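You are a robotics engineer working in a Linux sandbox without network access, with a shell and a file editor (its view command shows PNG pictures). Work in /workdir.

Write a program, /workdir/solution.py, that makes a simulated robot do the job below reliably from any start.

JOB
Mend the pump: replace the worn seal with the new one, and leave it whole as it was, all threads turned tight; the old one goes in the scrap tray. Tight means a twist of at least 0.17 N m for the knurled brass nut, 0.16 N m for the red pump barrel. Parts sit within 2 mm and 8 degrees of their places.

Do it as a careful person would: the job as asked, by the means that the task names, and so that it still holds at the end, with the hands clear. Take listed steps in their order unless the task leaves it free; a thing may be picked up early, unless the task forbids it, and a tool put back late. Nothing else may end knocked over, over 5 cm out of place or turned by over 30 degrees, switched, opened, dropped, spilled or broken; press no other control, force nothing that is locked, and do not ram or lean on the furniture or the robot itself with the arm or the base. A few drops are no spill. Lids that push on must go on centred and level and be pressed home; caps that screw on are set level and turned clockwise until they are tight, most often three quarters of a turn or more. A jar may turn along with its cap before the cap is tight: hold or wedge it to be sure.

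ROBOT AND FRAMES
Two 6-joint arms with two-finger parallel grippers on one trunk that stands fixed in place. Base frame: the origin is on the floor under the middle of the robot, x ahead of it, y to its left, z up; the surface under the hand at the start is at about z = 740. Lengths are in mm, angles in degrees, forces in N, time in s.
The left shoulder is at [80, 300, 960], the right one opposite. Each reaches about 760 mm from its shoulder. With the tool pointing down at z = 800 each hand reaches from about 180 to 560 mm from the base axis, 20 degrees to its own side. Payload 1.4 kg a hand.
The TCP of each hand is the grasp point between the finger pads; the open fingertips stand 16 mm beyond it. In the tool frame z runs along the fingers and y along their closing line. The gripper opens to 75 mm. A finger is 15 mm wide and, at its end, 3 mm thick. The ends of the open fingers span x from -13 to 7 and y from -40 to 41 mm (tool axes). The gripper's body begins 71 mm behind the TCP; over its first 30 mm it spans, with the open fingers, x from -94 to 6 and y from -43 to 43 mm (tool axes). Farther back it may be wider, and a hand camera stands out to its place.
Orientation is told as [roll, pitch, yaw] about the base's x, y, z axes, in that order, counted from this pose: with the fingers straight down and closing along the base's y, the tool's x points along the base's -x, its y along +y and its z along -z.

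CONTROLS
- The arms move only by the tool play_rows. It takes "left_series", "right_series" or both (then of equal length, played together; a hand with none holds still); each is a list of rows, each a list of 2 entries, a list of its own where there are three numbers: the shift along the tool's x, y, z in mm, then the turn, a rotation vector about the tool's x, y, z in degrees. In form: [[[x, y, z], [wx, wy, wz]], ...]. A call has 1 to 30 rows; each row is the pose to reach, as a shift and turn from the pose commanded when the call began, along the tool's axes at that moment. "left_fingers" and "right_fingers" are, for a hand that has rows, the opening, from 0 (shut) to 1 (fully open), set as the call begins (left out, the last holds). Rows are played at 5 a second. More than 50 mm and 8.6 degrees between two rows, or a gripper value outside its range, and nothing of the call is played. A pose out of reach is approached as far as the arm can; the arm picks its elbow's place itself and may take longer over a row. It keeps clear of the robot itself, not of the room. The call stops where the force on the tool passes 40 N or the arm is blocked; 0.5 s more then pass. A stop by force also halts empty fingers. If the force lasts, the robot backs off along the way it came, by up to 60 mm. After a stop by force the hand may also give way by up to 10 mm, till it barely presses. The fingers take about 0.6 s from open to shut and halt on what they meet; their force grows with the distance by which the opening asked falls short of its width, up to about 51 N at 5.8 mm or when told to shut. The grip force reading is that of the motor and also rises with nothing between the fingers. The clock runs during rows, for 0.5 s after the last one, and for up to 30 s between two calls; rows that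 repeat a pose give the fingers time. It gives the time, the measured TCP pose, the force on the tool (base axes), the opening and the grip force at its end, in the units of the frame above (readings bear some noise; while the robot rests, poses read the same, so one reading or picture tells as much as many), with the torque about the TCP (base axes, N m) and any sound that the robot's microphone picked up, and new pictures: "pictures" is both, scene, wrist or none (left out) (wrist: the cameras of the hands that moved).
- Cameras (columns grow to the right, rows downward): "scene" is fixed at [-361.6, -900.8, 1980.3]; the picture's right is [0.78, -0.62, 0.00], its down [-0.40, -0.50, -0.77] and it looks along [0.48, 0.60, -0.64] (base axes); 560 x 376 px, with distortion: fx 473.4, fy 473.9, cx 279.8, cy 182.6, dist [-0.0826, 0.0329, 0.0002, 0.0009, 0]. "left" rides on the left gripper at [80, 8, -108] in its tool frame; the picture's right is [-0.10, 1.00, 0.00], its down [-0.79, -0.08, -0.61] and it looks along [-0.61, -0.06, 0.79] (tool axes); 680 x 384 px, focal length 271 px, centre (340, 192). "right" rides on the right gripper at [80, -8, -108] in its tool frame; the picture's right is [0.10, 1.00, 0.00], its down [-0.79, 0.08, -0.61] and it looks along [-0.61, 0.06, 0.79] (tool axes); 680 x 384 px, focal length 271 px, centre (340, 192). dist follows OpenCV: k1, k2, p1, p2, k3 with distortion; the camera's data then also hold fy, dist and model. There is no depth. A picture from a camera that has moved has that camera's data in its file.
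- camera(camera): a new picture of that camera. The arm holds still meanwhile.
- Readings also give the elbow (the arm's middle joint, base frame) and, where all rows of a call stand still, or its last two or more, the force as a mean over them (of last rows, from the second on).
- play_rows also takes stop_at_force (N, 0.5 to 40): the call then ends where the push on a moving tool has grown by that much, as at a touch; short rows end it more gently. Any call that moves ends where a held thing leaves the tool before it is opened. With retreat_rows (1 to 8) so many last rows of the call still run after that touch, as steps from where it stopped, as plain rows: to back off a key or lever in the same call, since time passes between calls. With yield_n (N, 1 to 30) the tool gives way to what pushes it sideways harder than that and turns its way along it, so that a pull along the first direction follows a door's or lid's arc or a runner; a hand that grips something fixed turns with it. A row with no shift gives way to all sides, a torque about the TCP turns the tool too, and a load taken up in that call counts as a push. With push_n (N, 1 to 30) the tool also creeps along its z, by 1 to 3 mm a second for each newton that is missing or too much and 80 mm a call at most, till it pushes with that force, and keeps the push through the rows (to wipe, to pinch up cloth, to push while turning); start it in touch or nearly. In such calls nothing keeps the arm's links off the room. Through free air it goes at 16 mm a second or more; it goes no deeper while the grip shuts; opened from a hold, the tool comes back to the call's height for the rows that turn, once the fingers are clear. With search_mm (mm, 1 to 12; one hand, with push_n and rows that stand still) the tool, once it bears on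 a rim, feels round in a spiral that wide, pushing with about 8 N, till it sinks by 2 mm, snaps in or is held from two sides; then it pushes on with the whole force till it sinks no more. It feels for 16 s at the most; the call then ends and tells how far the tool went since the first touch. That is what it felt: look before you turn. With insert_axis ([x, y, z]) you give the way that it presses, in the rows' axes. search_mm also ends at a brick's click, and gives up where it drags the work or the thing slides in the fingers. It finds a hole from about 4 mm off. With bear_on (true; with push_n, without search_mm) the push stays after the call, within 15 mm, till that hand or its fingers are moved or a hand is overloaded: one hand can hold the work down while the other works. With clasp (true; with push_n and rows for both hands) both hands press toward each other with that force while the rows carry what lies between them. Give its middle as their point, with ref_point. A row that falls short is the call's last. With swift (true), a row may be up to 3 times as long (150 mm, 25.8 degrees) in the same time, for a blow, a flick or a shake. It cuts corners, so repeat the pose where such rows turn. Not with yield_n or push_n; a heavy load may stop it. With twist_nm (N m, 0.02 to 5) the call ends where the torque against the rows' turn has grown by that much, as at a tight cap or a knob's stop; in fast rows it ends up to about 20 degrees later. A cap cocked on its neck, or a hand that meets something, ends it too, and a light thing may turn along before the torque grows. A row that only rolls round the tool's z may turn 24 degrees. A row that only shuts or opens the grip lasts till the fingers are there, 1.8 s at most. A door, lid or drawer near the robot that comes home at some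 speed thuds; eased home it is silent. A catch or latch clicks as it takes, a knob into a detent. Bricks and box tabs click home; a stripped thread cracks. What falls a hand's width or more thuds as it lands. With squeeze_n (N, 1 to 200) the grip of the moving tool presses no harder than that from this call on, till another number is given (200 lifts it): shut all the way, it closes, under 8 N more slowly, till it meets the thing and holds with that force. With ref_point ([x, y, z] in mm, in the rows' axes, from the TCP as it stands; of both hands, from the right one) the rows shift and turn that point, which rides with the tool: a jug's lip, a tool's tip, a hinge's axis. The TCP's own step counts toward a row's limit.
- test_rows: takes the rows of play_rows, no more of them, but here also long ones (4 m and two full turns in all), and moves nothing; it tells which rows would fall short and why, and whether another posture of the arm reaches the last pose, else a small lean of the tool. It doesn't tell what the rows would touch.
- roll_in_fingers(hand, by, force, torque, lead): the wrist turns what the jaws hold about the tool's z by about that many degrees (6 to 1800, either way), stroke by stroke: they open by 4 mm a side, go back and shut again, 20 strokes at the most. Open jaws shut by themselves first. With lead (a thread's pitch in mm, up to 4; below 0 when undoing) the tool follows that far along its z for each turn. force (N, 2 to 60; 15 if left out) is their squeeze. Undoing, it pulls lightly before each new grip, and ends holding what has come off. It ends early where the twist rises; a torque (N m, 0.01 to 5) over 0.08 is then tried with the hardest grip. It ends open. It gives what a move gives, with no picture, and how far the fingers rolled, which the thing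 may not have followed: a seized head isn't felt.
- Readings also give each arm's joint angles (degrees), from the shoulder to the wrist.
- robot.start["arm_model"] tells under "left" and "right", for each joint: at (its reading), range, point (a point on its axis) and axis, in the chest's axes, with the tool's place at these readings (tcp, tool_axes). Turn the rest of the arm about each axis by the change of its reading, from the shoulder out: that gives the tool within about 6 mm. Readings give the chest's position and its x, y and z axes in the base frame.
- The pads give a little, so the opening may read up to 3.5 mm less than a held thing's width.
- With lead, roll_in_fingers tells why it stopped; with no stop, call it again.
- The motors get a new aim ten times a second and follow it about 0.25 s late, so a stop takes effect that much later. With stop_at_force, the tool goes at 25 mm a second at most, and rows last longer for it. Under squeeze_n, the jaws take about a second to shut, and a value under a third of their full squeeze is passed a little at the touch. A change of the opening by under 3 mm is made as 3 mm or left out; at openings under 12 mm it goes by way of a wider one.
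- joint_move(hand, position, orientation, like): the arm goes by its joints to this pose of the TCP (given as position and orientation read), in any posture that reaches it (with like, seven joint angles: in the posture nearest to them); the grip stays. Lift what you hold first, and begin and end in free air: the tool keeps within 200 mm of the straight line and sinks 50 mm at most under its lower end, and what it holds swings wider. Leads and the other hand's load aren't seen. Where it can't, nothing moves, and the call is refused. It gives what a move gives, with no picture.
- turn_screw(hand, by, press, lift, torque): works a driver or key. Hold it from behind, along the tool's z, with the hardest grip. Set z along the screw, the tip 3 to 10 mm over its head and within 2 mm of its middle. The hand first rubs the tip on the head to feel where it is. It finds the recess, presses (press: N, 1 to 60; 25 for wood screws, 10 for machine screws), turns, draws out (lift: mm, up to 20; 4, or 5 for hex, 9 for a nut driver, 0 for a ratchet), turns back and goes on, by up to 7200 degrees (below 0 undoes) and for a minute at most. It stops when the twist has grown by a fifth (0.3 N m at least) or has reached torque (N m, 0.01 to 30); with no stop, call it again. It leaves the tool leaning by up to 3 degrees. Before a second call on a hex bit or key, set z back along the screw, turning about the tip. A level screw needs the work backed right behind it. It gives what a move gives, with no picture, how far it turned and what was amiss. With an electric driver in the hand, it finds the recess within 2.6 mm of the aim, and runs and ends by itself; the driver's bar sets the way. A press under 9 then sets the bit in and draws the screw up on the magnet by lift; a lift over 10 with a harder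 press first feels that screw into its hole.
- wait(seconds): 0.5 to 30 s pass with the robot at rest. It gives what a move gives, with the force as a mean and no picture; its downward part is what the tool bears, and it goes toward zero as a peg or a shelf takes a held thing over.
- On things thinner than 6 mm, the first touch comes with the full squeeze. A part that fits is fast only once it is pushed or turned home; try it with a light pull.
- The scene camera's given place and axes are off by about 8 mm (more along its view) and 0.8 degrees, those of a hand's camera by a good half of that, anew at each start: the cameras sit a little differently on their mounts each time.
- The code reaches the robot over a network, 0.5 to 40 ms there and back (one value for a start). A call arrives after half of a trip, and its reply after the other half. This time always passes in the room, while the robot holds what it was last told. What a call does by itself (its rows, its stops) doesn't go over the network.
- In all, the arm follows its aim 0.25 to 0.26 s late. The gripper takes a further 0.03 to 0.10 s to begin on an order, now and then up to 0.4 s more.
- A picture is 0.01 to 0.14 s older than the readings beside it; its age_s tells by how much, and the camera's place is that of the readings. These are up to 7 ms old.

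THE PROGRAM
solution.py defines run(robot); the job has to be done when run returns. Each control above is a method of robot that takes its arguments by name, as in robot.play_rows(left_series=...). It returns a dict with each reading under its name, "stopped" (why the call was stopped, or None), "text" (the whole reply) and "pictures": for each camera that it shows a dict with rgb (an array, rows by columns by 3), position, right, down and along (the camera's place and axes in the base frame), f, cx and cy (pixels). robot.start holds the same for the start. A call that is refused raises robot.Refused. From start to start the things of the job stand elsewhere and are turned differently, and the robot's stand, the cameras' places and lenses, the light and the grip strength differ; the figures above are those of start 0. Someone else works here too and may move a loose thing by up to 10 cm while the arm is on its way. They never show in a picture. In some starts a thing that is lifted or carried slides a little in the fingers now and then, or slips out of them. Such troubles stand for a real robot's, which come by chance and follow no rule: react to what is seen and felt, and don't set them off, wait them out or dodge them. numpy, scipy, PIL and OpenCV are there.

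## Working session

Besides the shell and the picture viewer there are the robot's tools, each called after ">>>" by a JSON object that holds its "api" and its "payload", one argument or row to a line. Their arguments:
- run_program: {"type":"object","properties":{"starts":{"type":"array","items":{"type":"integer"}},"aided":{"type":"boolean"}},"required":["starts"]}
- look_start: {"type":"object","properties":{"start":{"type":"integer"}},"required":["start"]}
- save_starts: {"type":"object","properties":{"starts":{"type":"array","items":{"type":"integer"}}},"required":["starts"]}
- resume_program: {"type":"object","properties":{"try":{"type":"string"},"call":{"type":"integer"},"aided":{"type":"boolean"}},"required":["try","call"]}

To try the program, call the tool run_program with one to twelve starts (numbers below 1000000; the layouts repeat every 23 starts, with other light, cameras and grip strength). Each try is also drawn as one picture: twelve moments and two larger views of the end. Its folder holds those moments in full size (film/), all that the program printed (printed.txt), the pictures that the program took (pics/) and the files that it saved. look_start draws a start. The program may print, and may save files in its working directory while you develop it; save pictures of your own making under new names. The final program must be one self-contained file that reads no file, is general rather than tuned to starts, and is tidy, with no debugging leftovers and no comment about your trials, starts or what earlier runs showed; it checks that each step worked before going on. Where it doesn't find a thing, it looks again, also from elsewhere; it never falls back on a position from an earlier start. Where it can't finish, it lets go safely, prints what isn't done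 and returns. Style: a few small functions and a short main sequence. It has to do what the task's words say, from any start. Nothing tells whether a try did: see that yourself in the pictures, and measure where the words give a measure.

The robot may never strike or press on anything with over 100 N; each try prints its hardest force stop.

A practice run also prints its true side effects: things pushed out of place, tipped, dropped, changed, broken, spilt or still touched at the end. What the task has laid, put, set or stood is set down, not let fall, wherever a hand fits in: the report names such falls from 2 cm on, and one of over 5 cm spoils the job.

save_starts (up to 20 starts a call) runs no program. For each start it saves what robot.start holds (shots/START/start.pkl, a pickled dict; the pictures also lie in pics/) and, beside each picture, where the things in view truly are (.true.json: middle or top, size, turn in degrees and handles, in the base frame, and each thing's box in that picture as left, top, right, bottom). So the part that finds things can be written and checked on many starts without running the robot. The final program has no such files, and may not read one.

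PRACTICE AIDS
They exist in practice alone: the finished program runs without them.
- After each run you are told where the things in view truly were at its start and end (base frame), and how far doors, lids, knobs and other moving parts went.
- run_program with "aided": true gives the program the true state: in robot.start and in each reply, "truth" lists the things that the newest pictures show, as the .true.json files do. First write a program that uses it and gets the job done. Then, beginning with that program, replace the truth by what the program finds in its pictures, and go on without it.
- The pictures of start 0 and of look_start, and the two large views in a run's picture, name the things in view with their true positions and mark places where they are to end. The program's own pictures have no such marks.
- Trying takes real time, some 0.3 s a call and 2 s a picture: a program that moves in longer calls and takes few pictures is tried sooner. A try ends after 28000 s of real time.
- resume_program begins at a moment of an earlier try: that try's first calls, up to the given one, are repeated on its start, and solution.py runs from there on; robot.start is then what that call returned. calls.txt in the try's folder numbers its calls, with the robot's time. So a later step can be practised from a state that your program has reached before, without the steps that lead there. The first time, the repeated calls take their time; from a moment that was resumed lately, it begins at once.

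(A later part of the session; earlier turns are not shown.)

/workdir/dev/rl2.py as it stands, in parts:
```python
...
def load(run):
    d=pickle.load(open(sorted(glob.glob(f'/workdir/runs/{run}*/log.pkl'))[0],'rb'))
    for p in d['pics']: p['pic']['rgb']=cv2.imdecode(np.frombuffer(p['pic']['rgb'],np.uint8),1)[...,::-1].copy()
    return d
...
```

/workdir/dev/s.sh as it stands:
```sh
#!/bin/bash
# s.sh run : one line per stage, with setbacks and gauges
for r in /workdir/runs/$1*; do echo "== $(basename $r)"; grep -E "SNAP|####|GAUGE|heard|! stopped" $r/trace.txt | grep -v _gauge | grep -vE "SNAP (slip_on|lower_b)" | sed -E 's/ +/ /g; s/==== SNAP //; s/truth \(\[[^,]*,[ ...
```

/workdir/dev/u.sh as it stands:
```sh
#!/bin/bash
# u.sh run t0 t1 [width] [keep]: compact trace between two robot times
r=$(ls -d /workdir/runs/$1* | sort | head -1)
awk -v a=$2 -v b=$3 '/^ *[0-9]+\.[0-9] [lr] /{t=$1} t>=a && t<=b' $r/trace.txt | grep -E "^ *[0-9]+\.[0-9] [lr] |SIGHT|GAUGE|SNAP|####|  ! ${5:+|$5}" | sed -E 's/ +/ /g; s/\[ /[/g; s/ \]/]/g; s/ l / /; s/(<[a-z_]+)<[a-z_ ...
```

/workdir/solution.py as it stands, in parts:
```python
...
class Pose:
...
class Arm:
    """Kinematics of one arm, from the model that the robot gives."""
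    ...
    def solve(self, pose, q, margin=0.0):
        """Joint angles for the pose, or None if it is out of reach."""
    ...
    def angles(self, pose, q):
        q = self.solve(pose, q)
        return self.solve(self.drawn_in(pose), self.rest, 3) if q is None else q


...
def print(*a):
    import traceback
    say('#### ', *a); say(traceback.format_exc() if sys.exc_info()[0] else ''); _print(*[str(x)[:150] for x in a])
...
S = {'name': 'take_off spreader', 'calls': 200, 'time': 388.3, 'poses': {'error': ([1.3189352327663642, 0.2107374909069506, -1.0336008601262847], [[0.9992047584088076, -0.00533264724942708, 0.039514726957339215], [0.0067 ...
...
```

```bash
cd /workdir/dev; ./s.sh 036_start5 3000; ./u.sh 036_start5 212 560 150 | grep -v "^ *[0-9.]* shiver" | grep -vE "go<swing p=|release<unscrew" | awk 'NR<=75' | cut -c1-140
```

```text
== 036_start5
off barrel 14| !  force on the tool passed its limit at 40 N (the readings| !  force on the tool passed its limit at 40 N (the readings| !  force on the tool passed its limit at 40 N (the readings| !  force on the tool passed its limit at 40 N (the readings|SB barrel does not come off|recover barrel 149|G 54.63 T858.0 t0|off barrel 164|off nut 211|off spreader 554|off worn seal 585|on new seal 621|SB new seal does not go on|recover new seal 815|on new seal 837| !  held thing left the tool|SB new seal slipped from the fingers|recover new seal 895|G -1.0 T884.0 t30|on new seal 911|#### Stopped: the new seal is not found. Not done: put on th|
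 212.9 go<travel p=[395.4 320.4 921.6] o[0.1 -19.2 2.7] m[0.3 -0.7 -2.5] Fz=-2.7 T-0.08 w=52.6
 215.7 go<travel p=[295.5 292. 973.2] o[0.2 -7. -10.5] m[1.6 -1.5 -2.5] Fz=-1.7 T0.04 w=74.9
 216.5 go<travel p=[295.5 292. 973.2] o[0.2 -7. -10.5] m[1.6 -1.5 -2.5] Fz=-0.9 T0.06 w=74.9
 219.0 go<travel p=[325. 132.2 993.6] o[-0.2 -14.4 -25.4] m[1.7 -0.7 -3.] Fz=-4.9 T-0.05 w=74.9
 220.0 go<travel p=[324.9 132.2 993.4] o[-0.2 -14.3 -25.4] m[1.8 -0.7 -2.8] Fz=-2.7 T-0.06 w=74.9
 222.7 go<travel p=[476.5 64. 920.8] o[-0. -14.7 -5.2] m[2.5 -1.9 -10.8] Fz=1.3 T-0.03 w=48.8
 223.7 go<reach_for p=[476.7 64.4 889.9] o[0.1 -14.4 -5.] m[2.3 -2.3 -2.3] Fz=0.1 T0.05 w=48.8
 237.6 grip<seize p=[484.3 65.9 887.8] o[0.6 -15.1 -89.6] m[-1.6 -0.5 -2.2] Fz=-0.2 T-0.01 w=23.8
 241.4 go<swing o[0. -15.6 30.1] m[-1.4 -0.5 -2.8] Fz=-0.2 T-0.12 w=23.8 part=[484.2 62.3 137.1]
 256.8 grip<seize p=[482.9 67.4 884.5] o[0. -14.7 -89.2] m[-0.3 -2. 1.4] Fz=1.8 T0.04 w=22.6
 260.6 go<swing o[-0. -14.6 30.1] m[0.5 -0.1 0.7] Fz=0.9 T-0.09 w=22.2 part=[482.1 61.8 133.9]
 272.7 grip<seize p=[482.8 66.1 887.5] o[0.1 -14.7 -89.5] m[-0.1 -0.7 -1.3] Fz=0.1 T-0.01 w=23.4
 276.5 go<swing o[0.3 -15.2 30.] m[-0.5 -0.5 -1.7] Fz=-0.4 T-0.1 w=23.4 part=[483.2 62.3 136.7]
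 288.8 grip<seize p=[482.8 66.9 889.5] o[0.1 -14.8 -89.6] m[-0.2 -1.5 -2.9] Fz=3.5 T-0.04 w=23.8
 292.6 go<swing o[-0.2 -15. 29.9] m[0.5 0.2 -2.9] Fz=0.2 T-0.11 w=23.8 part=[482.2 61.5 138.2]
 301.6 grip<seize p=[482.2 66.1 888.3] o[-0.1 -14.6 -89.4] m[0.4 -0.7 -1.4] Fz=2.4 T-0.05 w=22.2
 305.4 go<swing o[0.1 -14.8 30.] m[0.9 0.4 -1.6] Fz=-0.4 T-0.11 w=22.2 part=[481.8 61.3 137.3]
 320.9 grip<seize p=[482.2 65.1 891.3] o[0.2 -15.1 -89.5] m[0.4 0.4 -4.1] Fz=0.4 T-0.02 w=23.8
 324.7 go<swing o[0.1 -15.2 30.1] m[-0. -0.2 -4.6] Fz=0.4 T-0.1 w=23.4 part=[482.7 61.9 140.6]
 333.9 grip<seize p=[482.1 64.9 889.] o[-0.1 -14.9 -89.5] m[0.6 0.5 -1.4] Fz=2.4 T-0.03 w=23.8
 337.6 go<swing o[-0.2 -15.2 30.] m[-0.1 -0. -1.] Fz=-0.8 T-0.03 w=23.4 part=[482.8 61.7 137.3]
 353.1 grip<seize p=[482.6 68.3 884.8] o[-0.3 -14.3 -89.4] m[0.1 -2.9 3.1] Fz=0.3 T0.03 w=22.2
 356.9 go<swing o[0.5 -14.1 30.2] m[2.6 1. 2.7] Fz=-3.8 T-0.1 w=22.2 part=[479.9 60.8 133.9]
 372.6 grip<seize p=[482.1 66.1 889.6] o[-0.1 -15. -89.3] m[0.5 -0.7 -1.3] Fz=1.3 T0.01 w=23.8
 376.4 go<swing o[0.3 -15.1 30.2] m[0.7 -0. -1.4] Fz=0.2 T-0.08 w=23.8 part=[481.9 61.8 138.4]
 391.6 grip<seize p=[482.2 65.9 889.7] o[0.1 -14.9 -89.3] m[0.4 -0.5 -1.1] Fz=0.3 T-0.01 w=23.4
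 395.4 go<swing o[0.3 -15.1 30.] m[0.2 -0.2 -1.1] Fz=-0.1 T-0.1 w=23.4 part=[482.5 62. 138.5]
 404.4 grip<seize p=[481.8 65.7 889.4] o[-0.3 -14.8 -89.4] m[0.8 -0.3 -0.5] Fz=2.0 T-0.04 w=22.6
 408.4 go<swing o[0.3 -14.8 29.8] m[0.5 -0.4 -0.3] Fz=0.1 T-0.11 w=22.2 part=[482.2 62.1 137.9]
 417.5 grip<seize p=[482.1 65.9 889.4] o[-0.2 -14.9 -89.4] m[0.5 -0.5 -0.2] Fz=-0.2 T0.0 w=23.8
 421.2 go<swing o[0.1 -15.1 29.9] m[0.4 -0.4 -0.2] Fz=0.8 T-0.11 w=23.8 part=[482.3 62.1 138.2]
 422.4 go<slide o[1.2 -14.5 30.1] m[2.1 -1.1 13.] Fz=-6.4 T-0.09 w=23.8 part=[480.4 62.9 139.9]
 423.5 go<slide o[0.1 -15. 30.4] m[-0. -0.2 -0.4] Fz=3.3 T0.0 w=23.8 part=[482.7 61.9 138.4]
 438.7 grip<seize p=[482.3 65.8 889.9] o[-0.2 -14.9 -89.3] m[0.4 -0.4 -0.3] Fz=-0.1 T0.0 w=23.4
 442.9 go<swing o[-0. -15.2 30.1] m[-0.2 -0.4 -0.] Fz=-0.5 T-0.14 w=23.4 part=[482.9 62.1 138.4]
 444.0 go<slide o[1.1 -14.7 29.9] m[1.1 -1.2 13.1] Fz=-6.7 T-0.06 w=23.4 part=[481.4 63.1 140.2]
 445.1 go<slide o[0.1 -15.1 30.1] m[-0.6 -0.5 -0.6] Fz=4.0 T0.01 w=23.4 part=[483.3 62.2 138.9]
 454.2 grip<seize p=[481.8 66.1 890.9] o[0.2 -14.7 -89.6] m[0.8 -0.7 -1.] Fz=1.0 T-0.03 w=22.2
 458.0 go<swing o[0.3 -14.6 30.1] m[1.8 0.6 -1.2] Fz=0.7 T-0.15 w=22.2 part=[480.8 61.1 139.8]
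 459.1 go<slide o[1.6 -13.9 29.8] m[3.6 -0.2 11.6] Fz=-6.3 T-0.05 w=22.2 part=[478.8 62.1 141.9]
 460.2 go<slide o[0.2 -14.6 30.2] m[1.4 0.3 -1.1] Fz=2.4 T-0.04 w=22.2 part=[481.2 61.4 139.7]
 472.9 grip<seize p=[482.2 66.5 890.4] o[-0.2 -14.8 -89.4] m[0.4 -1.1 -0.2] Fz=-0.4 T-0.02 w=23.8
 476.6 go<swing o[-0.1 -15. 29.9] m[0.8 0. 0.5] Fz=0.5 T-0.13 w=23.8 part=[481.9 61.6 138.5]
 477.8 go<slide o[1.2 -14.2 29.7] m[2.3 -0.7 12.9] Fz=-4.1 T-0.11 w=23.8 part=[480.1 62.5 141.]
 478.9 go<slide o[0.4 -14.7 30.] m[0.8 -0.4 -0.5] Fz=1.4 T-0.07 w=23.4 part=[481.8 62.1 139.5]
 487.9 grip<seize p=[482. 66.3 889.] o[-0.1 -14.7 -89.3] m[0.6 -0.9 1.6] Fz=0.5 T0.03 w=23.8
 491.6 go<swing o[0.2 -14.4 30.1] m[1.2 -0.1 1.4] Fz=-0.1 T-0.08 w=23.8 part=[481.4 61.8 137.9]
 492.8 go<slide o[1.5 -13.8 29.8] m[3.4 -0.5 14.3] Fz=-4.5 T-0.04 w=23.8 part=[478.9 62.3 140.]
 493.9 go<slide o[0.2 -14.8 30.1] m[0.9 0.5 1.2] Fz=3.2 T-0.01 w=23.8 part=[481.8 61.2 138.1]
 503.1 grip<seize p=[482.8 67.3 891.7] o[-0.1 -14.7 -89.3] m[-0.2 -1.9 -0.7] Fz=-0.1 T-0.01 w=22.2
 506.9 go<swing o[-0.2 -15.1 30.] m[0.5 0.6 -0.4] Fz=0.4 T-0.12 w=22.2 part=[482.2 61. 140.]
 508.0 go<slide o[1.3 -14.3 29.9] m[2.8 -0.1 12.4] Fz=-6.5 T-0.09 w=22.2 part=[479.6 61.9 142.2]
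 509.1 go<slide o[0.2 -14.8 30.1] m[1. 0.9 -1.3] Fz=3.3 T-0.09 w=22.2 part=[481.6 60.8 140.9]
 518.1 grip<seize p=[482.5 66.6 893.6] o[0.1 -15. -89.6] m[0.1 -1.2 -2.3] Fz=0.4 T0.04 w=23.8
 521.9 go<swing o[-0.3 -15.3 30.] m[0.4 0.1 -1.6] Fz=0.2 T-0.14 w=23.8 part=[482.3 61.6 141.7]
 523.0 go<slide o[1.1 -14.6 29.8] m[2.1 -0.1 10.7] Fz=-3.3 T-0.12 w=23.4 part=[480.4 62. 144.3]
 524.1 go<slide o[-0.3 -15.3 30.2] m[0. 0.4 -2.] Fz=2.3 T-0.01 w=23.4 part=[482.7 61.3 142.1]
 536.9 grip<seize p=[482.3 66. 893.1] o[0.1 -14.9 -89.7] m[0.3 -0.5 -1.5] Fz=0.0 T0.03 w=23.8
 540.9 go<swing o[0.7 -14.6 29.8] m[3.4 -1.3 -3.5] Fz=-2.9 T-0.07 w=23.8 part=[479.2 63. 143.7]
 542.0 go<slide o[0.5 -14.7 29.8] m[3.7 -0.9 -3.] Fz=-4.2 T-0.02 w=23.8 part=[478.9 62.6 158.2]
 543.7 go<swing o[0.3 -13.9 -5.5] m[3.3 -1.7 3.3] Fz=3.3 T0.11 w=23.8 part=[479.2 63.5 161.9]
 544.4 go<slide o[0.5 -13.8 -5.6] m[3.8 -1.9 3.5] Fz=1.9 T0.04 w=23.8 part=[478.6 63.7 161.4]
 545.2 go<travel o[0.6 -13.9 -5.7] m[4.1 -1.9 2.3] Fz=-3.1 T0.07 w=23.8 part=[478.4 63.8 165.]
 549.0 go<travel o[-0. -14.3 -15.5] m[6.5 -3.4 -2.7] Fz=1.7 T-0.07 w=23.8 part=[293.4 63.4 34.7]
 551.4 go<set_down o[-0.2 -14.3 -15.4] m[5.2 -1.7 -11.9] Fz=6.9 T-0.05 w=23.8 part=[294.6 61.6 9.9]
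 552.3 relax<set_down o[-0.2 -13.9 -15.6] m[2.3 -2.7 -1.6] Fz=-4.0 T0.03 w=23.8 part=[292.2 64.3 11.5]
 553.2 release<set_down p=[287.6 65.7 764.4] o[-0.1 -13.9 -15.6] m[2.3 -2.7 -1.5] Fz=-1.6 T0.0 w=36.7
 554.8 go<set_down p=[292. 63.6 816.7] o[0.1 -14.2 -15.3] m[3.1 -2.3 -3.7] Fz=-2.0 T-0.05 w=36.7
==== SNAP take_off spreader 554.8
 556.3 go<travel p=[294. 64.5 922.7] o[-0. -14.2 -15.2] m[1.1 -3.2 -3.7] Fz=-2.1 T-0.03 w=36.7
```

```bash
cd /workdir/dev; ./u.sh 036_start5 241 290 150 | cut -c1-120; python - <<'E'
import pickle, numpy as np, sys
sys.path.insert(0,'/workdir')
np.set_printoptions(suppress=True, linewidth=200, precision=2)
import solution as S
for run in ('036_start5','036_start3'):
    L=pickle.load(open(f'/workdir/runs/{run}/log.pkl','rb'))['log']
    st=pickle.load(open('/workdir/shots/5/start.pkl','rb'))
    arm=S.Arm(st,'left')
    n=0
    print(run)
    for e in L:
        if e['tag'].startswith('shiver<settle') and e['r']['time']>200 and n<14:
            q=np.array(e['r']['left_joint angles'])[arm.used]
            rd=S.Pose(e['r']['left_position'], S.Rotation.from_euler('xyz', e['r']['left_orientation'], degrees=True).as_matrix()@S.DOWN)
            qa=arm.angles(S.Pose(*e['aim']),q); qr=arm.angles(rd,q)
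            print(e['r']['time'], qr-qa, e['goal']-rd.p); n+=1
E
```

```text
 241.4 go<swing o[0. -15.6 30.1] m[-1.4 -0.5 -2.8] Fz=-0.2 T-0.12 w=23.8 part=[484.2 62.3 137.1]
 242.3 release<unscrew p=[481.1 60.3 888.3] o[0. -15.6 30.2] m[-1.6 -0.4 -2.4] Fz=0.9 T-0.07 w=48.8
 246.2 go<swing p=[481.1 67.7 890.6] o[-0.5 -14.8 -89.4] m[1.6 -2.3 -4.7] Fz=-3.0 T0.12 w=48.8
 249.5 shiver<settle p=[481.1 67.4 885.5] o[-0.5 -14.5 -89.1] m[1.5 -2. 0.4] Fz=-1.2 T0.01 w=48.8
 252.6 shiver<settle p=[479.5 66.1 882.4] o[-0.9 -14.7 -89.2] m[3.1 -0.7 3.5] Fz=1.4 T0.02 w=48.8
 255.7 shiver<settle p=[481.5 66.4 885.1] o[-0.5 -14.6 -89.2] m[1.1 -1. 0.8] Fz=1.0 T0.03 w=48.8
 256.8 grip<seize p=[482.9 67.4 884.5] o[0. -14.7 -89.2] m[-0.3 -2. 1.4] Fz=1.8 T0.04 w=22.6
 260.6 go<swing o[-0. -14.6 30.1] m[0.5 -0.1 0.7] Fz=0.9 T-0.09 w=22.2 part=[482.1 61.8 133.9]
 261.5 release<unscrew p=[477.8 60.3 890.4] o[0.2 -14.7 30.3] m[1.7 -0.4 -4.2] Fz=-0.8 T-0.04 w=49.5
 265.4 go<swing p=[480.5 67.1 890.] o[-0.5 -14.9 -89.6] m[2.1 -1.7 -3.8] Fz=0.3 T0.13 w=49.5
 268.7 shiver<settle p=[480.1 65.9 890.5] o[-0.2 -14.9 -89.5] m[2.6 -0.5 -4.3] Fz=-1.7 T-0.03 w=49.5
 271.8 shiver<settle p=[481.5 66.7 887.6] o[-0.3 -14.7 -89.3] m[1.2 -1.3 -1.4] Fz=-0.3 T0.02 w=49.5
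 272.7 grip<seize p=[482.8 66.1 887.5] o[0.1 -14.7 -89.5] m[-0.1 -0.7 -1.3] Fz=0.1 T-0.01 w=23.4
 276.5 go<swing o[0.3 -15.2 30.] m[-0.5 -0.5 -1.7] Fz=-0.4 T-0.1 w=23.4 part=[483.2 62.3 136.7]
 277.4 release<unscrew p=[480. 60.5 887.9] o[0.3 -15.2 30.1] m[-0.5 -0.6 -1.3] Fz=0.7 T-0.05 w=49.5
 281.5 go<swing p=[481. 67.1 890.8] o[-0.6 -14.7 -89.6] m[1.7 -1.7 -4.2] Fz=-3.2 T0.02 w=49.5
 284.8 shiver<settle p=[480.1 66.2 885.7] o[-0.6 -14.8 -89.2] m[2.5 -0.8 0.9] Fz=0.9 T0.0 w=49.5
 287.9 shiver<settle p=[481.2 66.7 887.8] o[-0.3 -14.8 -89.5] m[1.4 -1.3 -1.2] Fz=1.9 T0.0 w=49.5
 288.8 grip<seize p=[482.8 66.9 889.5] o[0.1 -14.8 -89.6] m[-0.2 -1.5 -2.9] Fz=3.5 T-0.04 w=23.8
036_start5
230.2 [ 0.06  0.29 -0.15  1.06 -0.16 -0.26] [2.77 0.04 2.75]
233.4 [-0.08  0.15 -0.93  1.44 -0.2  -0.35] [-0.13 -0.56 -3.45]
236.5 [-0.1  -0.18 -0.59  1.38 -0.33 -0.46] [ 2.17 -1.36 -2.55]
249.5 [-0.13  0.15 -0.85  1.39 -0.05 -0.28] [ 1.55 -2.01  0.42]
252.6 [-0.05  0.31 -0.32  0.98 -0.29 -0.27] [ 3.15 -0.71  3.52]
255.7 [-0.07  0.66 -1.1   1.48 -0.11 -0.22] [ 1.15 -1.01  0.82]
268.7 [ 0.03  0.06 -0.88  1.57 -0.15 -0.24] [ 2.58 -0.47 -4.25]
271.8 [-0.02  0.38 -1.28  1.58 -0.02 -0.28] [ 1.18 -1.27 -1.35]
284.8 [-0.01  0.29 -0.45  1.06 -0.22 -0.13] [ 2.54 -0.83  0.85]
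287.9 [-0.06  0.2  -0.64  1.29 -0.18 -0.35] [ 1.44 -1.33 -1.25]
300.7 [-0.06  0.37 -0.77  1.26 -0.14 -0.19] [ 1.61 -1.17  0.28]
313.5 [-0.19  0.35 -0.37  1.09 -0.05 -0.48] [ 1.73 -2.75  1.61]
316.7 [-0.08  0.34 -0.27  1.13  0.04 -0.25] [ 2.53 -1.35  1.01]
319.8 [-0.01 -0.12 -0.46  1.2  -0.05 -0.29] [ 1.43  0.15 -4.19]
036_start3
379.3 [-0.05  0.26 -0.23  0.25  0.02  0.11] [ 0.61 -0.52  0.04]
401.8 [-0.02  0.19 -0.    0.11  0.02 -0.05] [ 0.8  -0.22  0.51]
429.3 [-0.03 -0.06  0.18  0.08 -0.04 -0.17] [ 0.63 -0.04 -1.02]
494.3 [-0.08  0.18  0.01 -0.19  0.11 -0.3 ] [-1.52 -0.54 -0.01]
510.1 [-0.02  0.13  0.14 -0.02 -0.04 -0.3 ] [0.96 0.16 0.29]
543.2 [-0.12  0.25  0.41 -0.49  0.01 -0.22] [ 0.73 -0.68  1.51]
560.0 [0.02 0.09 0.19 0.08 0.1  0.01] [ 1.23  0.42 -0.94]
824.0 [-0.19 -0.1   0.85 -0.55 -0.13  0.26] [1.34 0.09 0.88]
840.3 [-0.13 -0.19  1.16 -0.61  0.03  0.3 ] [ 0.91 -0.57  1.26]
920.8 [-0.08 -0.22  0.68 -0.51 -0.17  0.16] [-0.31  0.13 -0.94]
```

```bash
cd /workdir/dev; for s in 3 4 11 16; do r=../runs/036_start$s; t=$(grep "SNAP slip_on new seal" $r/trace.txt | head -1 | awk '{print $NF}'); t1=$(grep "SNAP put_on spreader" $r/trace.txt | head -1 | awk '{print $NF}'); echo "== $s $t $t1"; awk -v a=$t -v b=$t1 '/^ *[0-9]+\.[0-9] [lr] /{t=$1} t>=a && t<=b' $r/trace.txt | grep -E "^ *[0-9]+\.[0-9] l |SIGHT|GAUGE|####" | sed -E 's/ +/ /g; s/\[ /[/g; s/ \]/]/g; s/ l / /; s/ p=\[[^]]*\]//; s/ o=\[[^]]*\]//; s/ miss=\[[^]]*\]//; s/F=\[[^,]*,[^,]*, ([^]]*)\]/F\1/; s/ Tz=[-0-9.]*//; s/ tilt \[[^]]*\]//; s/ hold \[[^]]*\]//; s/ truth \(\[([^]]*)\], [^,]*, ([0-9]*)\)/ T \1 t\2/; s/\.0,/,/g; s/ part=\[[^ ]* [^ ]* ([^]]*)\]/ z\1/; s/shiver<//; s/(<[a-z_]+)+//' | tr '\n' '|' | cut -c1-1900; echo; done
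```

```text
== 3 443.0 485.6
 443.0 go F0.5 w=25.7 g=1.2 z158.2| SIGHT [-1.05 -0.84 157.03] T 476, 155, 901.0 t0| SIGHT [-1.04 -0.86 157.03] T 476, 155, 901.0 t0| 450.6 trim F1.0 w=25.7 g=1.5 z145.| SIGHT [1.44 -1.18 145.62] T 478, 154, 890.0 t1| 453.9 trim F-0.9 w=25.7 g=1.5 z145.2| SIGHT [-0.28 -0.02 145.13] T 477, 156, 889.0 t1| 457.3 trim F-1.5 w=25.7 g=1.9 z145.1| SIGHT [1.26 -0.41 144.99] T 478, 155, 889.0 t1| 459.1 sink F-0.5 w=25.7 g=1.2 z140.8| 462.9 trim F-0.6 w=27.6 g=6.4 z140.9| SIGHT [0.3 0.23 140.98] T 477, 155, 885.0 t2| 465.0 land F-0.2 w=27.8 g=1.4 z140.9| SIGHT [0.18 0.29 141.21] T 477, 155, 885.0 t2| 465.9 land F-0.2 w=27.8 g=0.3 z141.2| 467.1 press F-0.4 w=26.5 g=55.0 z141.1| 467.9 go F7.0 w=26.8 g=54.9 z139.8| 468.7 go F10.5 w=26.8 g=54.7 z138.9| 469.6 go F9.4 w=26.8 g=55.0 z139.| 470.6 go F11.1 w=26.8 g=54.5 z129.8| 472.6 go F19.7 w=26.8 g=55.1 z114.9| 473.5 go F21.2 w=26.8 g=54.4 z116.4| 474.3 go F15.3 w=26.8 g=55.2 z117.6| 475.0 go F5.6 w=26.8 g=55.2 z118.9| 476.1 relax F1.0 w=26.8 g=55.5 z117.8| 477.0 release F1.0 w=51.7 g=0.2| 477.7 go F0.1 w=51.7 g=0.1| 478.6 go F-3.5 w=51.7 g=0.0| 480.4 go F1.0 w=51.7 g=0.0| GAUGE new seal 115.22 T 477, 155, 860.0 t0|

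== 4 448.5 492.1
 448.5 go F-1.1 w=23.8 g=1.7 z163.6| SIGHT [2.87 3.03 163.2] T 480, 108, 907.0 t1| 455.6 settle F-1.3 w=23.8 g=1.7 z154.2| SIGHT [-0.46 0.35 153.6] T 477, 105, 897.0 t1| 459.0 trim F1.5 w=23.8 g=1.4 z147.7| SIGHT [1.85 -1.05 148.07] T 479, 104, 892.0 t1| 462.3 trim F0.4 w=23.8 g=1.7 z146.6| SIGHT [0.04 -0.58 146.65] T 477, 104, 890.0 t1| 465.6 trim F-0.3 w=23.8 g=1.6 z146.1| SIGHT [0.63 -0.23 145.71] T 478, 105, 889.0 t1| 467.6 sink F0.6 w=23.8 g=1.4 z141.9| 470.7 trim F0.0 w=23.8 g=1.8 z142.4| SIGHT [0.19 0.4 142.02] T 477, 105, 886.0 t2| 472.3 land F0.9 w=29.9 g=0.0 z142.| SIGHT [0.13 0.51 141.45] T 477, 105, 885.0 t3| 473.4 land F0.5 w=25.9 g=1.0 z141.4| 474.9 press F1.2 w=26.8 g=54.2 z141.4| 475.6 go F5.4 w=27.2 g=54.5 z140.8| 476.5 go F5.3 w=27.2 g=53.8 z140.2| 477.3 go F9.2 w=27.2 g=54.0 z139.8| 478.2 go F15.5 w=27.0 g=54.2 z137.8| 479.1 go F13.3 w=27.0 g=54.1 z120.| 480.0 go F27.8 w=27.0 g=53.7 z114.4| 480.7 go F14.4 w=27.0 g=53.7 z117.6| 481.4 go F5.1 w=27.0 g=53.8 z119.6| 482.7 relax F2.5 w=27.0 g=53.5 z118.5| 483.6 release F0.9 w=52.0 g=0.0| 484.4 go F-0.2 w=52.0 g=0.0| 485.3 go F-4.2 w=52.0 g=0.1| 487.1 go F0.4 w=52.0 g=0.0| GAUGE new seal 115.61 T 477, 105, 860.0 t2|

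== 11 484.1 525.0
 484.1 go F2.8 w=24.4 g=0.9 z158.6| SIGHT [0.64 -1.12 157.82] T 478, 104, 901.0 t1| 491.1 settle F-0.9 w=24.4 g=1.5 z152.5| 494.2 settle F0.5 w=24.4 g=1.6 z153.7| SIGHT [-0.52 -0.92 154.55] T 477, 104, 898.0 t1| 497.5 trim F0.9 w=24.4 g=1.4 z146.6| SIGHT [0.38 -0.37 146.82] T 478, 105, 890.0 t0| 499.4 sink F0.4 w=24.4 g=1.6 z141.1| 502.5 trim F-0.6 w=24.8 g=3.2 z141.6| SIGHT [-0. -0.2 141.41] T 477, 105, 885.0 t1| 503.8 land F-0.9 w=29.5 g=0.0 z141.4| SIGHT [-0.05 -0.15 141.45] T 477, 105, 885.0 t1| 504.9 land F0.4 w=27.0 g=2.0 z141.4| 506.1 press F-0.7 w=26.6 g=52.3 z141.4| 506.9 go F5.6 w=26.8 g=52.0 z140.4| 507.7 go F9.1 w=26.8 g=52.0 z139.8| 508.6 go F12.4 w=26.8 g=51.7 z138.7| 509.4 go F12.5 w=26.8 g=52.0 z130.| 511.5 go F18.3 w=26.8 g=51.6 z116.| 512.3 go F22.8 w=26.8 g=51.9 z115.3| 513.2 go F15.7 w=26.8 g=52.1 z118.1| 513.9 go F7.2 w=26.8 g=51.6 z119.5| 515.1 relax F2.3 w=26.8 g=52.1 z118.4| 516.9 release F0.4 w=51.8 g=0.0| 517.6 go F0.0 w=51.8 g=0.0| 518.5 go F-2.9 w=51.8 g=0.1| 520.3 go F-0.2 w=51.8 g=0.1| GAUGE new seal 115.41 T 477, 105, 860.0 t0|

== 16 450.5 544.9
 450.5 go F1.1 w=25.3 g=1.1 z157.9| SIGHT [-1.69 1.51 156.84] T 476, 107, 901.0 t1| 457.8 settle F-0.7 w=25.3 g=1.8 z154.3| SIGHT [0.28 1.01 154.59] T 478, 106, 898.0 t0| 461.1 trim F1.1 w=25.3 g=1.5 z145.1| SIGHT [-0.19 -0.29 145.13] T 477, 105, 889.0 t1| 464.5 trim F0.0 w=25.3 g=1.2 z145.5| SIGHT [0.59 0.28 145.31] T 478, 105, 889.0 t1| 467.2 sink F1.5 w=26.0 g=10.4 z140.4| 471.0 trim F-2.2 w=27.7 g=5.8 z140.4| SIGHT [0.92 0.16 140.53] T 477, 105, 885.0 t6| 472.8 land F-0.9 w=27.7 g=0.6 z140.7| SIGHT [1.04 0.18 140.52] T 477, 105, 885.0 t6| 474.4 land F-0.9 w=25.3 g=31.4 z140.6| 475.6 relax F0.3 w=27.6 g=6.0 z140.5| 476.4 slip_on F0.1 w=27.6 g=5.7 z140.6| 477.6 go F-3.9 w=27.6 g=5.5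 z142.4| 479.0 go F-4.1 w=27.6 g=4.5 z163.9| SIGHT [0.9 -0.28 162.29] T 477, 105, 906.0 t3| 483.3 settle F0.4 w=27.6 g=4.8 z153.4| SIGHT [-0.22 -0.91 153.83] T 476, 104, 898.0 t3| 486.7 trim F0.3 w=27.6 g=4.9 z145.8| SIGHT [0.65 -0.83 146.05] T 477, 104, 890.0 t4| 488.6 sink F-1.0 w=27.6 g=4.9 z141.| 491.8 trim F-0.1 w=27.6 g=4.9 z142.3| SIGHT [0.77 -0.85 142.32] T 478, 104, 886.0 t3| 493.6 land F0.2 w=28.7 g=0.0 z142.3| SIGHT [0.85 -0.79 140.68] T 478, 104, 885.0 t4| 494.8 land F1.2 w=24.9 g=1.2 z140.7| 495.5 relax F-1.0 w=24.9 g=1.0 z140.7| 496.3 slip_on F-0.6 w=24.9 g=0.9 z140.7| 497.4 go F-2.0 w=24.9 g=0.6 z145.6| 499.7 go F-0.2 w=0.0 g=0.0 z161.8|#### Setback: the new seal slipped from the fingers| 504.0 relax F0.5 w=0.0 g=0.1| 505.2 release F-0.6 w=52.4 g=0.0| 505.9 go F-1.4 w=52.4 g=0.0| 506.7 go F-0.1 w=52.4 g=0.1| 508.4 go F-1.5 w=52.4 g=0.0| GAUGE new seal 140.99 T 477, 105, 885.0 t4| 517.0 go F-1.3 w=52.4 g=0.0| 518.7 go F3.4 w=52.4 g=0.2| 519.6 go F2.7 w=52.4 g=0.0| 522.9 settle F0.2 w=52.4 g=0.1| 523.8 grip F0.4 w=25.5 g=57.5| 528.4 press F0.5 w=27.0 g=57.4 z141.4| 529.1 go F4.0 w=27.0 g=57.2 z140.1| 530.0 go F6.1 w=27.0 g=57.3 z135.| 532.1 go F12.7 w=27.0 g=56.8 z117.4| 533.
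```

```bash
cd /workdir/dev; cat > w.sh <<'E'
#!/bin/bash
# w.sh run t0 t1 [chars]: very compact trace with grip force
r=$(ls -d /workdir/runs/$1* | sort | head -1)
awk -v a=$2 -v b=$3 '/^ *[0-9]+\.[0-9] [lr] /{t=$1} t>=a && t<=b' $r/trace.txt | grep -E "^ *[0-9]+\.[0-9] l |SIGHT|GAUGE|####|  ! " | sed -E 's/ +/ /g; s/\[ /[/g; s/ \]/]/g; s/ l / /; s/ p=\[[^]]*\]//; s/ o=\[[^]]*\]//; s/ miss=\[[^]]*\]//; s/F=\[[^,]*,[^,]*, ([^]]*)\]/F\1/; s/ Tz=[-0-9.]*//; s/ tilt \[[^]]*\]//; s/ hold \[[^]]*\]//; s/ truth \(\[([^]]*)\], [^,]*, ([0-9]*)\)/ T \1 t\2/; s/\.0,/,/g; s/ part=\[[^ ]* [^ ]* ([^]]*)\]/ z\1/; s/shiver<//; s/(<[a-z_]+)+//; s/ w=/ w/; s/ g=([0-9]+)\.[0-9]/ g\1/; s/SIGHT/S/; s/([0-9]\.[0-9])[0-9]/\1/g; s/; the commanded.*//; s/\.0 t/ t/' | tr '\n' '|' | cut -c1-${4:-3000}; echo
E
chmod +x w.sh; ./w.sh 036_start5 640 912 7000
```

```text
 640.4 pick F4.0 w25.7 g1| 641.1 grip F5.6 w25.7 g1| 642.6 go F-2.2 w25.7 g1 z53.2| 644.2 go F-4.5 w25.7 g1 z164.9| 647.5 go F-2.8 w25.7 g1 z166.8| S [-1.1 -1.1 165.1] T 476, 54, 909 t2| 654.4 settle F0.8 w25.7 g1 z156.4| S [-0.0 1.6 157.6] T 477, 57, 901 t1| 657.7 trim F0.0 w25.7 g1 z141.6| S [-1.8 0.2 142.0] T 476, 55, 885 t3| 661 trim F1.1 w25.7 g1 z139.6| S [-1.5 0.1 141.7] T 477, 55, 885 t3| 664.3 trim F-2.9 w25.7 g0 z144.1| S [-1.5 0.3 141.9] T 477, 55, 885 t4| 668.3 trim F-6.8 w27.7 g5 z143.| S [-1.3 0.2 141.9] T 477, 55, 885 t3| 672.2 trim F-0.8 w27.7 g5 z142.1| S [-1.3 0.1 141.9] T 477, 55, 885 t3| 676.1 trim F-2.4 w27.7 g5 z142.1| S [-1.3 0.2 142.1] T 477, 55, 885 t3| 680.1 trim F-1.0 w27.7 g5 z142.4| S [-1.3 0.3 142.1] T 477, 55, 885 t3| 684.2 trim F-4.8 w27.7 g5 z142.1| 686.5 sink F1.5 w27.7 g5 z141.7| 690.2 trim F-2.1 w27.7 g5 z142.| S [-1.3 0.2 141.8] T 477, 55, 885 t3| 692.0 land F-0.7 w28.9 g0 z142.1| S [-1.3 0.1 142.0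] T 477, 55, 885 t3| 693.1 land F-0.5 w25.4 g22 z142.| 694.3 relax F-0.8 w27.7 g5 z141.8| 695.1 slip_on F-1.3 w27.7 g5 z142.| 696.8 go F-2.5 w27.7 g5 z150.1| 697.7 go F-1.7 w27.7 g5 z161.5| S [-2.0 1.4 160.3] T 476, 56, 904 t3| 701.9 settle F-1.2 w27.7 g4 z154.2| 705.0 settle F-3.0 w27.7 g4 z158.8| 708.1 settle F1.8 w27.7 g5 z151.6| S [-3.1 3.4 152.7] T 475, 58, 896 t3| 711.4 trim F-3.6 w27.7 g4 z145.6| S [-0.3 0.9 144.6] T 476, 56, 889 t3| 714.7 trim F-1.9 w27.7 g5 z144.9| S [-2.4 1.1 144.8] T 474, 56, 889 t3| 718 trim F0.7 w27.7 g4 z146.4| S [-1.9 0.6 146.7] T 475, 56, 891 t3| 721.3 trim F-0.6 w27.7 g5 z145.9| S [-1.2 0.8 145.6] T 475, 56, 890 t3| 724.6 trim F-1.7 w27.7 g5 z145.3| S [-2.4 1.4 145.4] T 474, 56, 890 t3| 727.9 trim F-2.6 w27.7 g5 z147.8| S [-1.0 0.2 147.8] T 475, 55, 892 t3| 731.2 trim F0.6 w27.7 g4 z143.2| S [-2.7 1.9 143.0] T 474, 57, 887 t2| 734.5 trim F0.3 w27.7 g4 z144.6| 736.2 sink F1.5 w27.7 g5 z143.4| 739.3 trim F1.3 w27.7 g4 z144.6| S [-4.2 2.2 144.2] T 472, 57, 888 t2| 740.2 relax F-1.4 w27.7 g4 z144.9| 741.0 slip_on F-1.2 w27.7 g4 z144.8| 742.1 go F-2.3 w27.7 g5 z153.8| 743.5 go F1.0 w27.7 g5 z161.7| S [-13.8 9.0 158.9] T 463, 64, 903 t4| 747.7 settle F-2.0 w27.7 g4 z153.2| 750.8 settle F-0.5 w27.7 g5 z156.2| 753.9 settle F-2.1 w27.7 g4 z154.7| S [-5.1 4.6 153.6] T 472, 60, 898 t3| 757.2 trim F0.1 w27.7 g4 z141.4| S [-2.8 1.2 142.2] T 473, 57, 887 t4| 760.5 trim F-1.0 w27.7 g4 z143.3| S [-0.7 0.7 142.8] T 475, 56, 887 t4| 763.8 trim F0.5 w27.7 g4 z148.4| S [-0.8 0.3 148.8] T 475, 56, 893 t5| 767.1 trim F1.5 w27.7 g4 z148.9| S [-0.2 0.0 148.7] T 476, 55, 893 t5| 770.4 trim F0.1 w27.7 g4 z144.5| S [-2.2 0.9 144.6] T 474, 56, 889 t6| 773.7 trim F-0.5 w27.7 g5 z142.8| S [-1.8 0.9 143.0] T 474, 56, 887 t10| 777 trim F2.8 w27.7 g5 z149.1| S [0.9 -0.4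 149.2] T 476, 55, 893 t10| 780.3 trim F-1.3 w27.7 g5 z143.| 782.0 sink F-2.4 w27.7 g5 z163.1| 785.2 trim F-0.8 w27.7 g5 z168.8| S [-18.2 9.8 171.7] T 458, 65, 915 t12| 786.1 relax F-1.3 w27.7 g5 z176.4| 786.9 slip_on F-1.0 w27.7 g5 z176.3| 788.6 go F1.4 w27.7 g5 z167.5| 790.4 go F-2.7 w27.7 g5 z168.8| ! left hand out of reach, approached as far as the arm can: row 3 (row 3: joint 4 at its end (1 is at the shoulder); short by 6.0 mm and 0.0 degrees)| S [-95.3 53.8 168.2] T 384, 109, 912 t2| 794.5 settle F-1.2 w27.7 g5 z157.3| 797.7 settle F0.7 w27.7 g5 z156.3| 800.9 settle F-1.1 w27.7 g4 z156.| S [-91.1 53.3 155.2] T 388, 108, 899 t3| 802.8 sink F-1.2 w27.7 g5 z131.| 803.5 trim F1.0 w27.7 g5 z131.1| ! left hand out of reach, approached as far as the arm can: row 1 (row 1: joint 4 at its end (1 is at the shoulder); short by 9.0 mm and 2.0 degrees)| S [-96.2 55.0 130.1] T 384, 111, 874 t7| 804.4 relax F-0.1 w27.7 g5 z128.8| 805.1 slip_on F-0.5 w27.7 g5 z128.8| 810.0 go F0.7 w27.7 g5 z135.9| 815.0 go F0.8 w27.7 g5 z159.8|#### Setback: the new seal does not go on| 819.1 go F1.8 w27.7 g5 z159.7| 821.6 go F2.3 w27.7 g5 z210.4| 822.4 go F2.7 w27.7 g4 z208.4| 825.0 go F-2.2 w27.7 g4 z226.8| 825.9 go F-2.2 w27.7 g5 z226.8| 831.0 go F2.9 w27.7 g5 z31.5| 834.1 go F4.4 w28.1 g4 z-5.6| 834.9 relax F1.2 w28.1 g4 z-5.3| 835.8 release F1.7 w39.8 g0| 837.5 go F-3.4 w39.8 g0| 838.9 go F-5.1 w39.8 g0| 841.5 go F2.9 w48.0 g0| 842.9 go F3.3 w48.0 g0| 846.0 settle F-0.5 w48.0 g0| 849.2 settle F0.8 w48.0 g0| 852.3 settle F-0.6 w48.0 g0| 853.9 go F10.3 w47.6 g0| 855.6 pick F8.5 w25.7 g1| 856.3 grip F7.4 w25.7 g1| 857.9 go F-3.3 w25.7 g1 z40.2| 859.4 go F-3.8 w25.7 g1 z158.5| 863.6 go F-0.1 w25.7 g1 z155.3| S [3.3 -1.7 159.4] T 481, 53, 903 t3| 870.4 settle F1.1 w25.7 g1 z152.6| 873.5 settle F-1.0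 w25.7 g1 z148.8| 876.7 settle F-3.5 w25.7 g1 z153.| S [-3.8 2.6 158.3] T 473, 58, 902 t10| 880 trim F-0.9 w25.7 g1 z139.5| S [-0.6 -0.1 140.6] T 476, 55, 884 t10| 883.3 trim F0.6 w25.7 g1 z143.5| S [0.1 -0.3 140.5] T 476, 55, 885 t8| 885.8 sink F1.4 w27.3 g9 z133.3| 889 trim F-1.3 w28.1 g5 z133.7| S [-0.7 -0.1 141.1] T 476, 55, 885 t9| 890.8 land F-0.8 w29.2 g0 z141.3| S [-0.8 -0.1 141.2] T 476, 55, 885 t9| 891.9 land F0.9 w25.7 g2 z141.1| 892.6 relax F0.5 w25.4 g1 z140.1| 893.4 slip_on F-0.4 w25.4 g1 z140.2| 895.6 go F-2.1 w2.7 g0 z148.| ! stopped in row 3 (left hand): the held thing left the tool|#### Setback: the new seal slipped from the fingers| 899.7 relax F2.0 w0.0 g43| 900.8 release F0.7 w51.5 g0| 901.6 go F1.2 w51.5 g0| 902.3 go F0.9 w51.5 g0| 904.0 go F2.0 w51.5 g0| GAUGE new seal -1.0 T 476, 57, 884 t30|
```

```bash
cd /workdir/dev; python - <<'E'
import pickle, numpy as np, sys
sys.path.insert(0,'/workdir')
np.set_printoptions(suppress=True, linewidth=200, precision=1)
import solution as S
L=pickle.load(open(f'/workdir/runs/036_start5/log.pkl','rb'))['log']
st=pickle.load(open('/workdir/shots/5/start.pkl','rb'))
arm=S.Arm(st,'left'); print(arm.limits.T, arm.used)
for e in L:
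    t=e['r']['time']
    if e['side']=='left' and (245<t<257 or 644<t<662 or 700<t<712 or 738<t<792):
        q=np.array(e['r']['left_joint angles'])[arm.used]
        rd=S.Pose(e['r']['left_position'], S.Rotation.from_euler('xyz', e['r']['left_orientation'], degrees=True).as_matrix()@S.DOWN)
        qa=arm.solve(S.Pose(*e['aim']),q); qr=arm.solve(rd,q)
        print(t, e['tag'][:18], q, None if qa is None else qa-q, None if qr is None else qr-q, e['goal']-rd.p, np.array(e['r']['left_orientation']))
E
```

```text
[[-148.  -88.    2.  -88.    2. -118.]
 [ 173.  118.  175.   88.  178.  118.]] [0, 1, 3, 4, 5, 6]
246.2 go<swing<unscrew [ 29.8  53.6  46.   76.7  78.  -61. ] [-0.1  0.6  0.5 -1.1 -0.4 -0.2] [-0.  -0.  -0.1  0.1 -0.  -0. ] [ 1.6 -2.3 -4.7] [ -2.6 -12.3 -90.9]
249.5 shiver<settle<seiz [ 29.8  54.8  45.1  76.9  78.1 -60.7] [ 0.1 -0.2  0.9 -1.5  0.   0.3] [-0.  -0.   0.1 -0.1 -0.  -0. ] [ 1.5 -2.   0.4] [ -3.  -12.  -90.5]
252.6 shiver<settle<seiz [ 29.9  54.8  45.8  76.4  77.7 -60.8] [ 0.  -0.3  0.3 -1.   0.3  0.3] [-0.  0. -0. -0. -0.  0.] [ 3.1 -0.7  3.5] [ -3.4 -12.2 -90.6]
255.7 shiver<settle<seiz [ 29.8  55.   44.9  76.8  78.  -60.7] [ 0.1 -0.6  1.  -1.4  0.1  0.2] [ 0.   0.  -0.1  0.1 -0.  -0.1] [ 1.1 -1.   0.8] [ -3.  -12.1 -90.6]
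256.8 grip<seize<unscrew [ 29.7  54.5  45.8  75.9  78.1 -60.7] [ 0.2 -0.1  0.1 -0.5 -0.   0.2] [-0.  -0.   0.1 -0.1  0.  -0.1] [-0.3 -2.   1.4] [ -2.5 -12.2 -90.6]
644.2 go<travel<travel [ 37.4  28.6  81.3  62.4  82.3 -31.6] [ 0.2 -0.8  0.4 -1.6  0.   0.5] [ 0.1 -0.  -0.  -0.1 -0.1  0. ] [ 2.8 -3.1 -3. ] [ -2.5 -10.7 -69.3]
647.5 go<travel<travel [30.3 52.1 41.4 77.5 96.5 22.1] [-0.2  0.8  0.3 -1.   0.5  0.9] [ 0.   0.2 -0.3  0.2 -0.   0. ] [ 2.5 -2.3 -4.9] [  2.6 -10.7  -7.9]
654.4 shiver<settle<land [30.3 50.4 46.7 73.1 97.4 22.9] [ 0.1  0.2  0.7 -1.4  0.1  0.5] [-0.  -0.1  0.   0.  -0.1  0. ] [-1.3 -0.7 -1.4] [  2.9 -11.9  -7. ]
657.7 shiver<trim<centre [30.4 52.5 46.4 72.9 96.9 23. ] [-0.   0.5  0.6 -1.2  0.2  0.4] [-0.   0.  -0.1  0.1 -0.1 -0. ] [1.8 0.4 3.3] [  3.1 -10.2  -7.2]
661.0 shiver<trim<centre [30.4 52.6 46.7 72.6 96.8 22.9] [ 0.   0.4  0.1 -0.7  0.5  0.5] [-0.   0.1 -0.2  0.1  0.   0.1] [ 1.6 -0.1  2.4] [  3.1 -10.1  -7.2]
701.9 shiver<settle<land [30.4 49.9 47.7 73.2 97.4 22.6] [ 0.  -0.   0.6 -1.2  0.2  0.5] [0.  0.  0.  0.  0.  0.1] [ 1.9 -2.4  0.7] [  3.3 -11.3  -7.5]
705.0 shiver<settle<land [30.4 49.6 47.2 73.6 97.4 22.8] [ 0.   0.3  1.1 -1.6  0.1  0.5] [ 0.   0.1 -0.1  0.   0.   0. ] [ 1.4 -1.9 -3.8] [  3.1 -11.7  -7.3]
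708.1 shiver<settle<land [30.4 50.2 47.8 73.2 97.2 22.9] [ 0.  -0.2  0.5 -1.2  0.1  0.4] [-0.   0.2 -0.3  0.1 -0.1 -0. ] [ 2.  -2.   3.3] [  3.1 -10.9  -7.2]
711.4 shiver<trim<centre [30.3 51.2 47.6 72.6 96.8 22.9] [ 0.1  0.6  0.6 -1.3  0.1  0.4] [-0.  0. -0.  0.  0.  0.] [ 2.1 -2.1 -0.7] [  2.9 -10.6  -7.1]
739.3 shiver<trim<land [30.3 51.5 47.1 73.9 96.5 22.9] [ 0.1  0.   0.8 -1.4  0.3  0.4] [ 0.   0.  -0.2  0.1 -0.  -0. ] [ 2.1 -0.9 -1.3] [ 3.  -9.5 -7.3]
740.2 relax<slip_on<put_ [30.4 51.5 46.9 74.9 96.5 22.7] [-0.1  0.1  0.  -0.9 -0.   0.2] [-0.   0.  -0.1  0.   0.   0.1] [ 3.5 -1.8 -0.8] [ 3.4 -8.7 -7.5]
741.0 slip_on<put_on<per [30.4 51.5 46.9 74.9 96.5 22.8] [-0.1  0.1  0.  -0.9 -0.   0.1] [ 0.   0.  -0.1  0.   0.  -0. ] [ 3.5 -1.7 -0.7] [ 3.4 -8.7 -7.5]
742.1 go<swing<slip_on [29.5 55.2 38.2 83.9 94.1 21.9] [-0.2 -2.4  2.3 -2.  -0.2  0.1] [-0.   0.  -0.   0.1 -0.   0.1] [ 2.1 -0.9  5.7] [ 2.8 -4.  -7.5]
743.5 go<slide<slip_on [29.4 55.7 35.3 86.3 94.2 22. ] [-0.1 -2.4  3.1 -2.7 -0.3  0. ] [ 0.   0.1 -0.2  0.   0.   0. ] [ 2.  -1.6  3. ] [ 2.9 -4.1 -7.4]
747.7 shiver<settle<land [29.6 57.2 33.7 85.5 94.7 22.4] [ 0.1 -0.2  0.7 -1.3  0.1  0.4] [ 0.   0.   0.1 -0.   0.   0. ] [ 1.8 -1.9  1.7] [ 3.  -5.1 -7.2]
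750.8 shiver<settle<land [29.6 56.8 33.9 85.5 94.4 22.4] [ 0.1  0.   0.5 -1.3  0.3  0.5] [-0.  -0.1  0.2 -0.2  0.   0. ] [ 2.2 -1.6 -1.3] [ 2.6 -5.3 -7.1]
753.9 shiver<settle<land [29.7 57.2 33.4 85.5 94.7 22.5] [ 0.  -0.2  0.7 -1.3  0.   0.4] [-0.   0.3 -0.5  0.3 -0.1  0. ] [ 1.2 -0.7  0.2] [ 2.8 -5.3 -7.1]
757.2 shiver<trim<centre [29.7 58.5 33.8 84.2 94.  22.5] [ 0.   0.4 -0.2 -0.9  0.3  0.4] [-0.   0.1 -0.1  0.1  0.  -0. ] [ 3.9 -1.7  3.4] [ 2.4 -4.7 -7.2]
760.5 shiver<trim<centre [29.7 58.6 33.4 84.2 94.1 22.5] [ 0.1 -0.3  0.5 -1.3  0.3  0.4] [ 0.   0.2 -0.5  0.2  0.1  0. ] [ 1.3 -0.3 -1.1] [ 2.4 -5.1 -7.2]
763.8 shiver<trim<centre [29.7 58.7 31.9 85.4 94.1 22.5] [ 0.1 -0.3  1.7 -1.9  0.2  0.4] [ 0.  -0.2  0.3 -0.2 -0.  -0. ] [ 1.5 -0.9 -5.5] [ 2.2 -5.3 -7.2]
767.1 shiver<trim<centre [29.8 59.4 30.6 86.2 94.1 22.5] [-0.  -0.1  2.3 -2.1  0.2  0.4] [-0.   0.  -0.1  0.1  0.1  0. ] [ 1.2 -0.5 -3.9] [ 2.4 -5.1 -7.2]
770.4 shiver<trim<centre [29.8 60.1 30.2 86.8 94.1 22.5] [-0.   0.1  1.  -1.5  0.3  0.4] [-0.   0.2 -0.3  0.2  0.   0.1] [ 2.4 -1.1  0.3] [ 2.7 -4.2 -7.2]
773.7 shiver<trim<centre [29.8 60.1 30.6 86.6 94.3 22.5] [-0.  -0.1 -0.  -1.   0.1  0.4] [ 0.   0.   0.  -0.  -0.1  0. ] [ 3.  -1.5  1.7] [ 2.9 -4.1 -7.3]
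777.0 shiver<trim<centre [29.8 60.3 28.9 87.3 94.4 22.5] [ 0.  -0.4  2.  -2.   0.1  0.4] [ 0.1  0.1 -0.3  0.2 -0.   0.1] [ 0.1  0.3 -6. ] [ 2.7 -4.9 -7.3]
780.3 shiver<trim<centre [29.8 60.8 29.3 87.8 94.3 22.5] [ 0.   0.4 -0.  -1.   0.2  0.4] None [ 3.1 -1.7  1.8] [ 3.2 -3.5 -7.3]
782.0 sink<land<slip_on [29.8 59.  28.  88.6 94.3 22.5] [ 0.  -1.   1.3 -1.8  0.2  0.4] None [ -7.6   4.1 -21.6] [ 2.2 -5.7 -7.2]
785.2 shiver<trim<land [29.7 52.3 39.4 84.6 94.2 22.3] [ 0.1 -0.7  1.1 -1.5  0.2  0.6] [ 0.   0.1 -0.2  0.1 -0.1  0. ] [ 2.8 -1.8 -5.9] [ 2.4 -5.  -7.4]
786.1 relax<slip_on<put_ [29.7 52.2 38.5 85.9 94.1 22.1] [ 0.   0.2  0.7 -1.2  0.   0.2] [-0.   0.  -0.  -0.  -0.  -0.1] [ 2.  -2.  -4.7] [ 2.5 -4.7 -7.6]
786.9 slip_on<put_on<per [29.7 52.2 38.5 85.9 94.1 22.1] [ 0.   0.2  0.7 -1.2  0.   0.2] [-0.  0. -0. -0. -0. -0.] [ 2.1 -1.8 -4.6] [ 2.5 -4.7 -7.6]
788.6 go<swing<slip_on [26.8 40.2 64.4 85.3 88.6 19.6] [-0.1 -0.8  1.1 -1.2 -0.4 -0. ] [ 0.  -0.  -0.1 -0.  -0.   0. ] [ 0.3 -1.4 -2.5] [ 2.   9.7 -6.9]
790.4 go<slide<slip_on [26.9 42.8 59.6 87.5 88.6 19.7] [-0.  -3.3  5.9 -3.4 -0.3  0.1] [-0.   0.1 -0.1  0.   0.  -0. ] [-7.3  2.8 -3.8] [ 2.1  9.8 -6.9]
```

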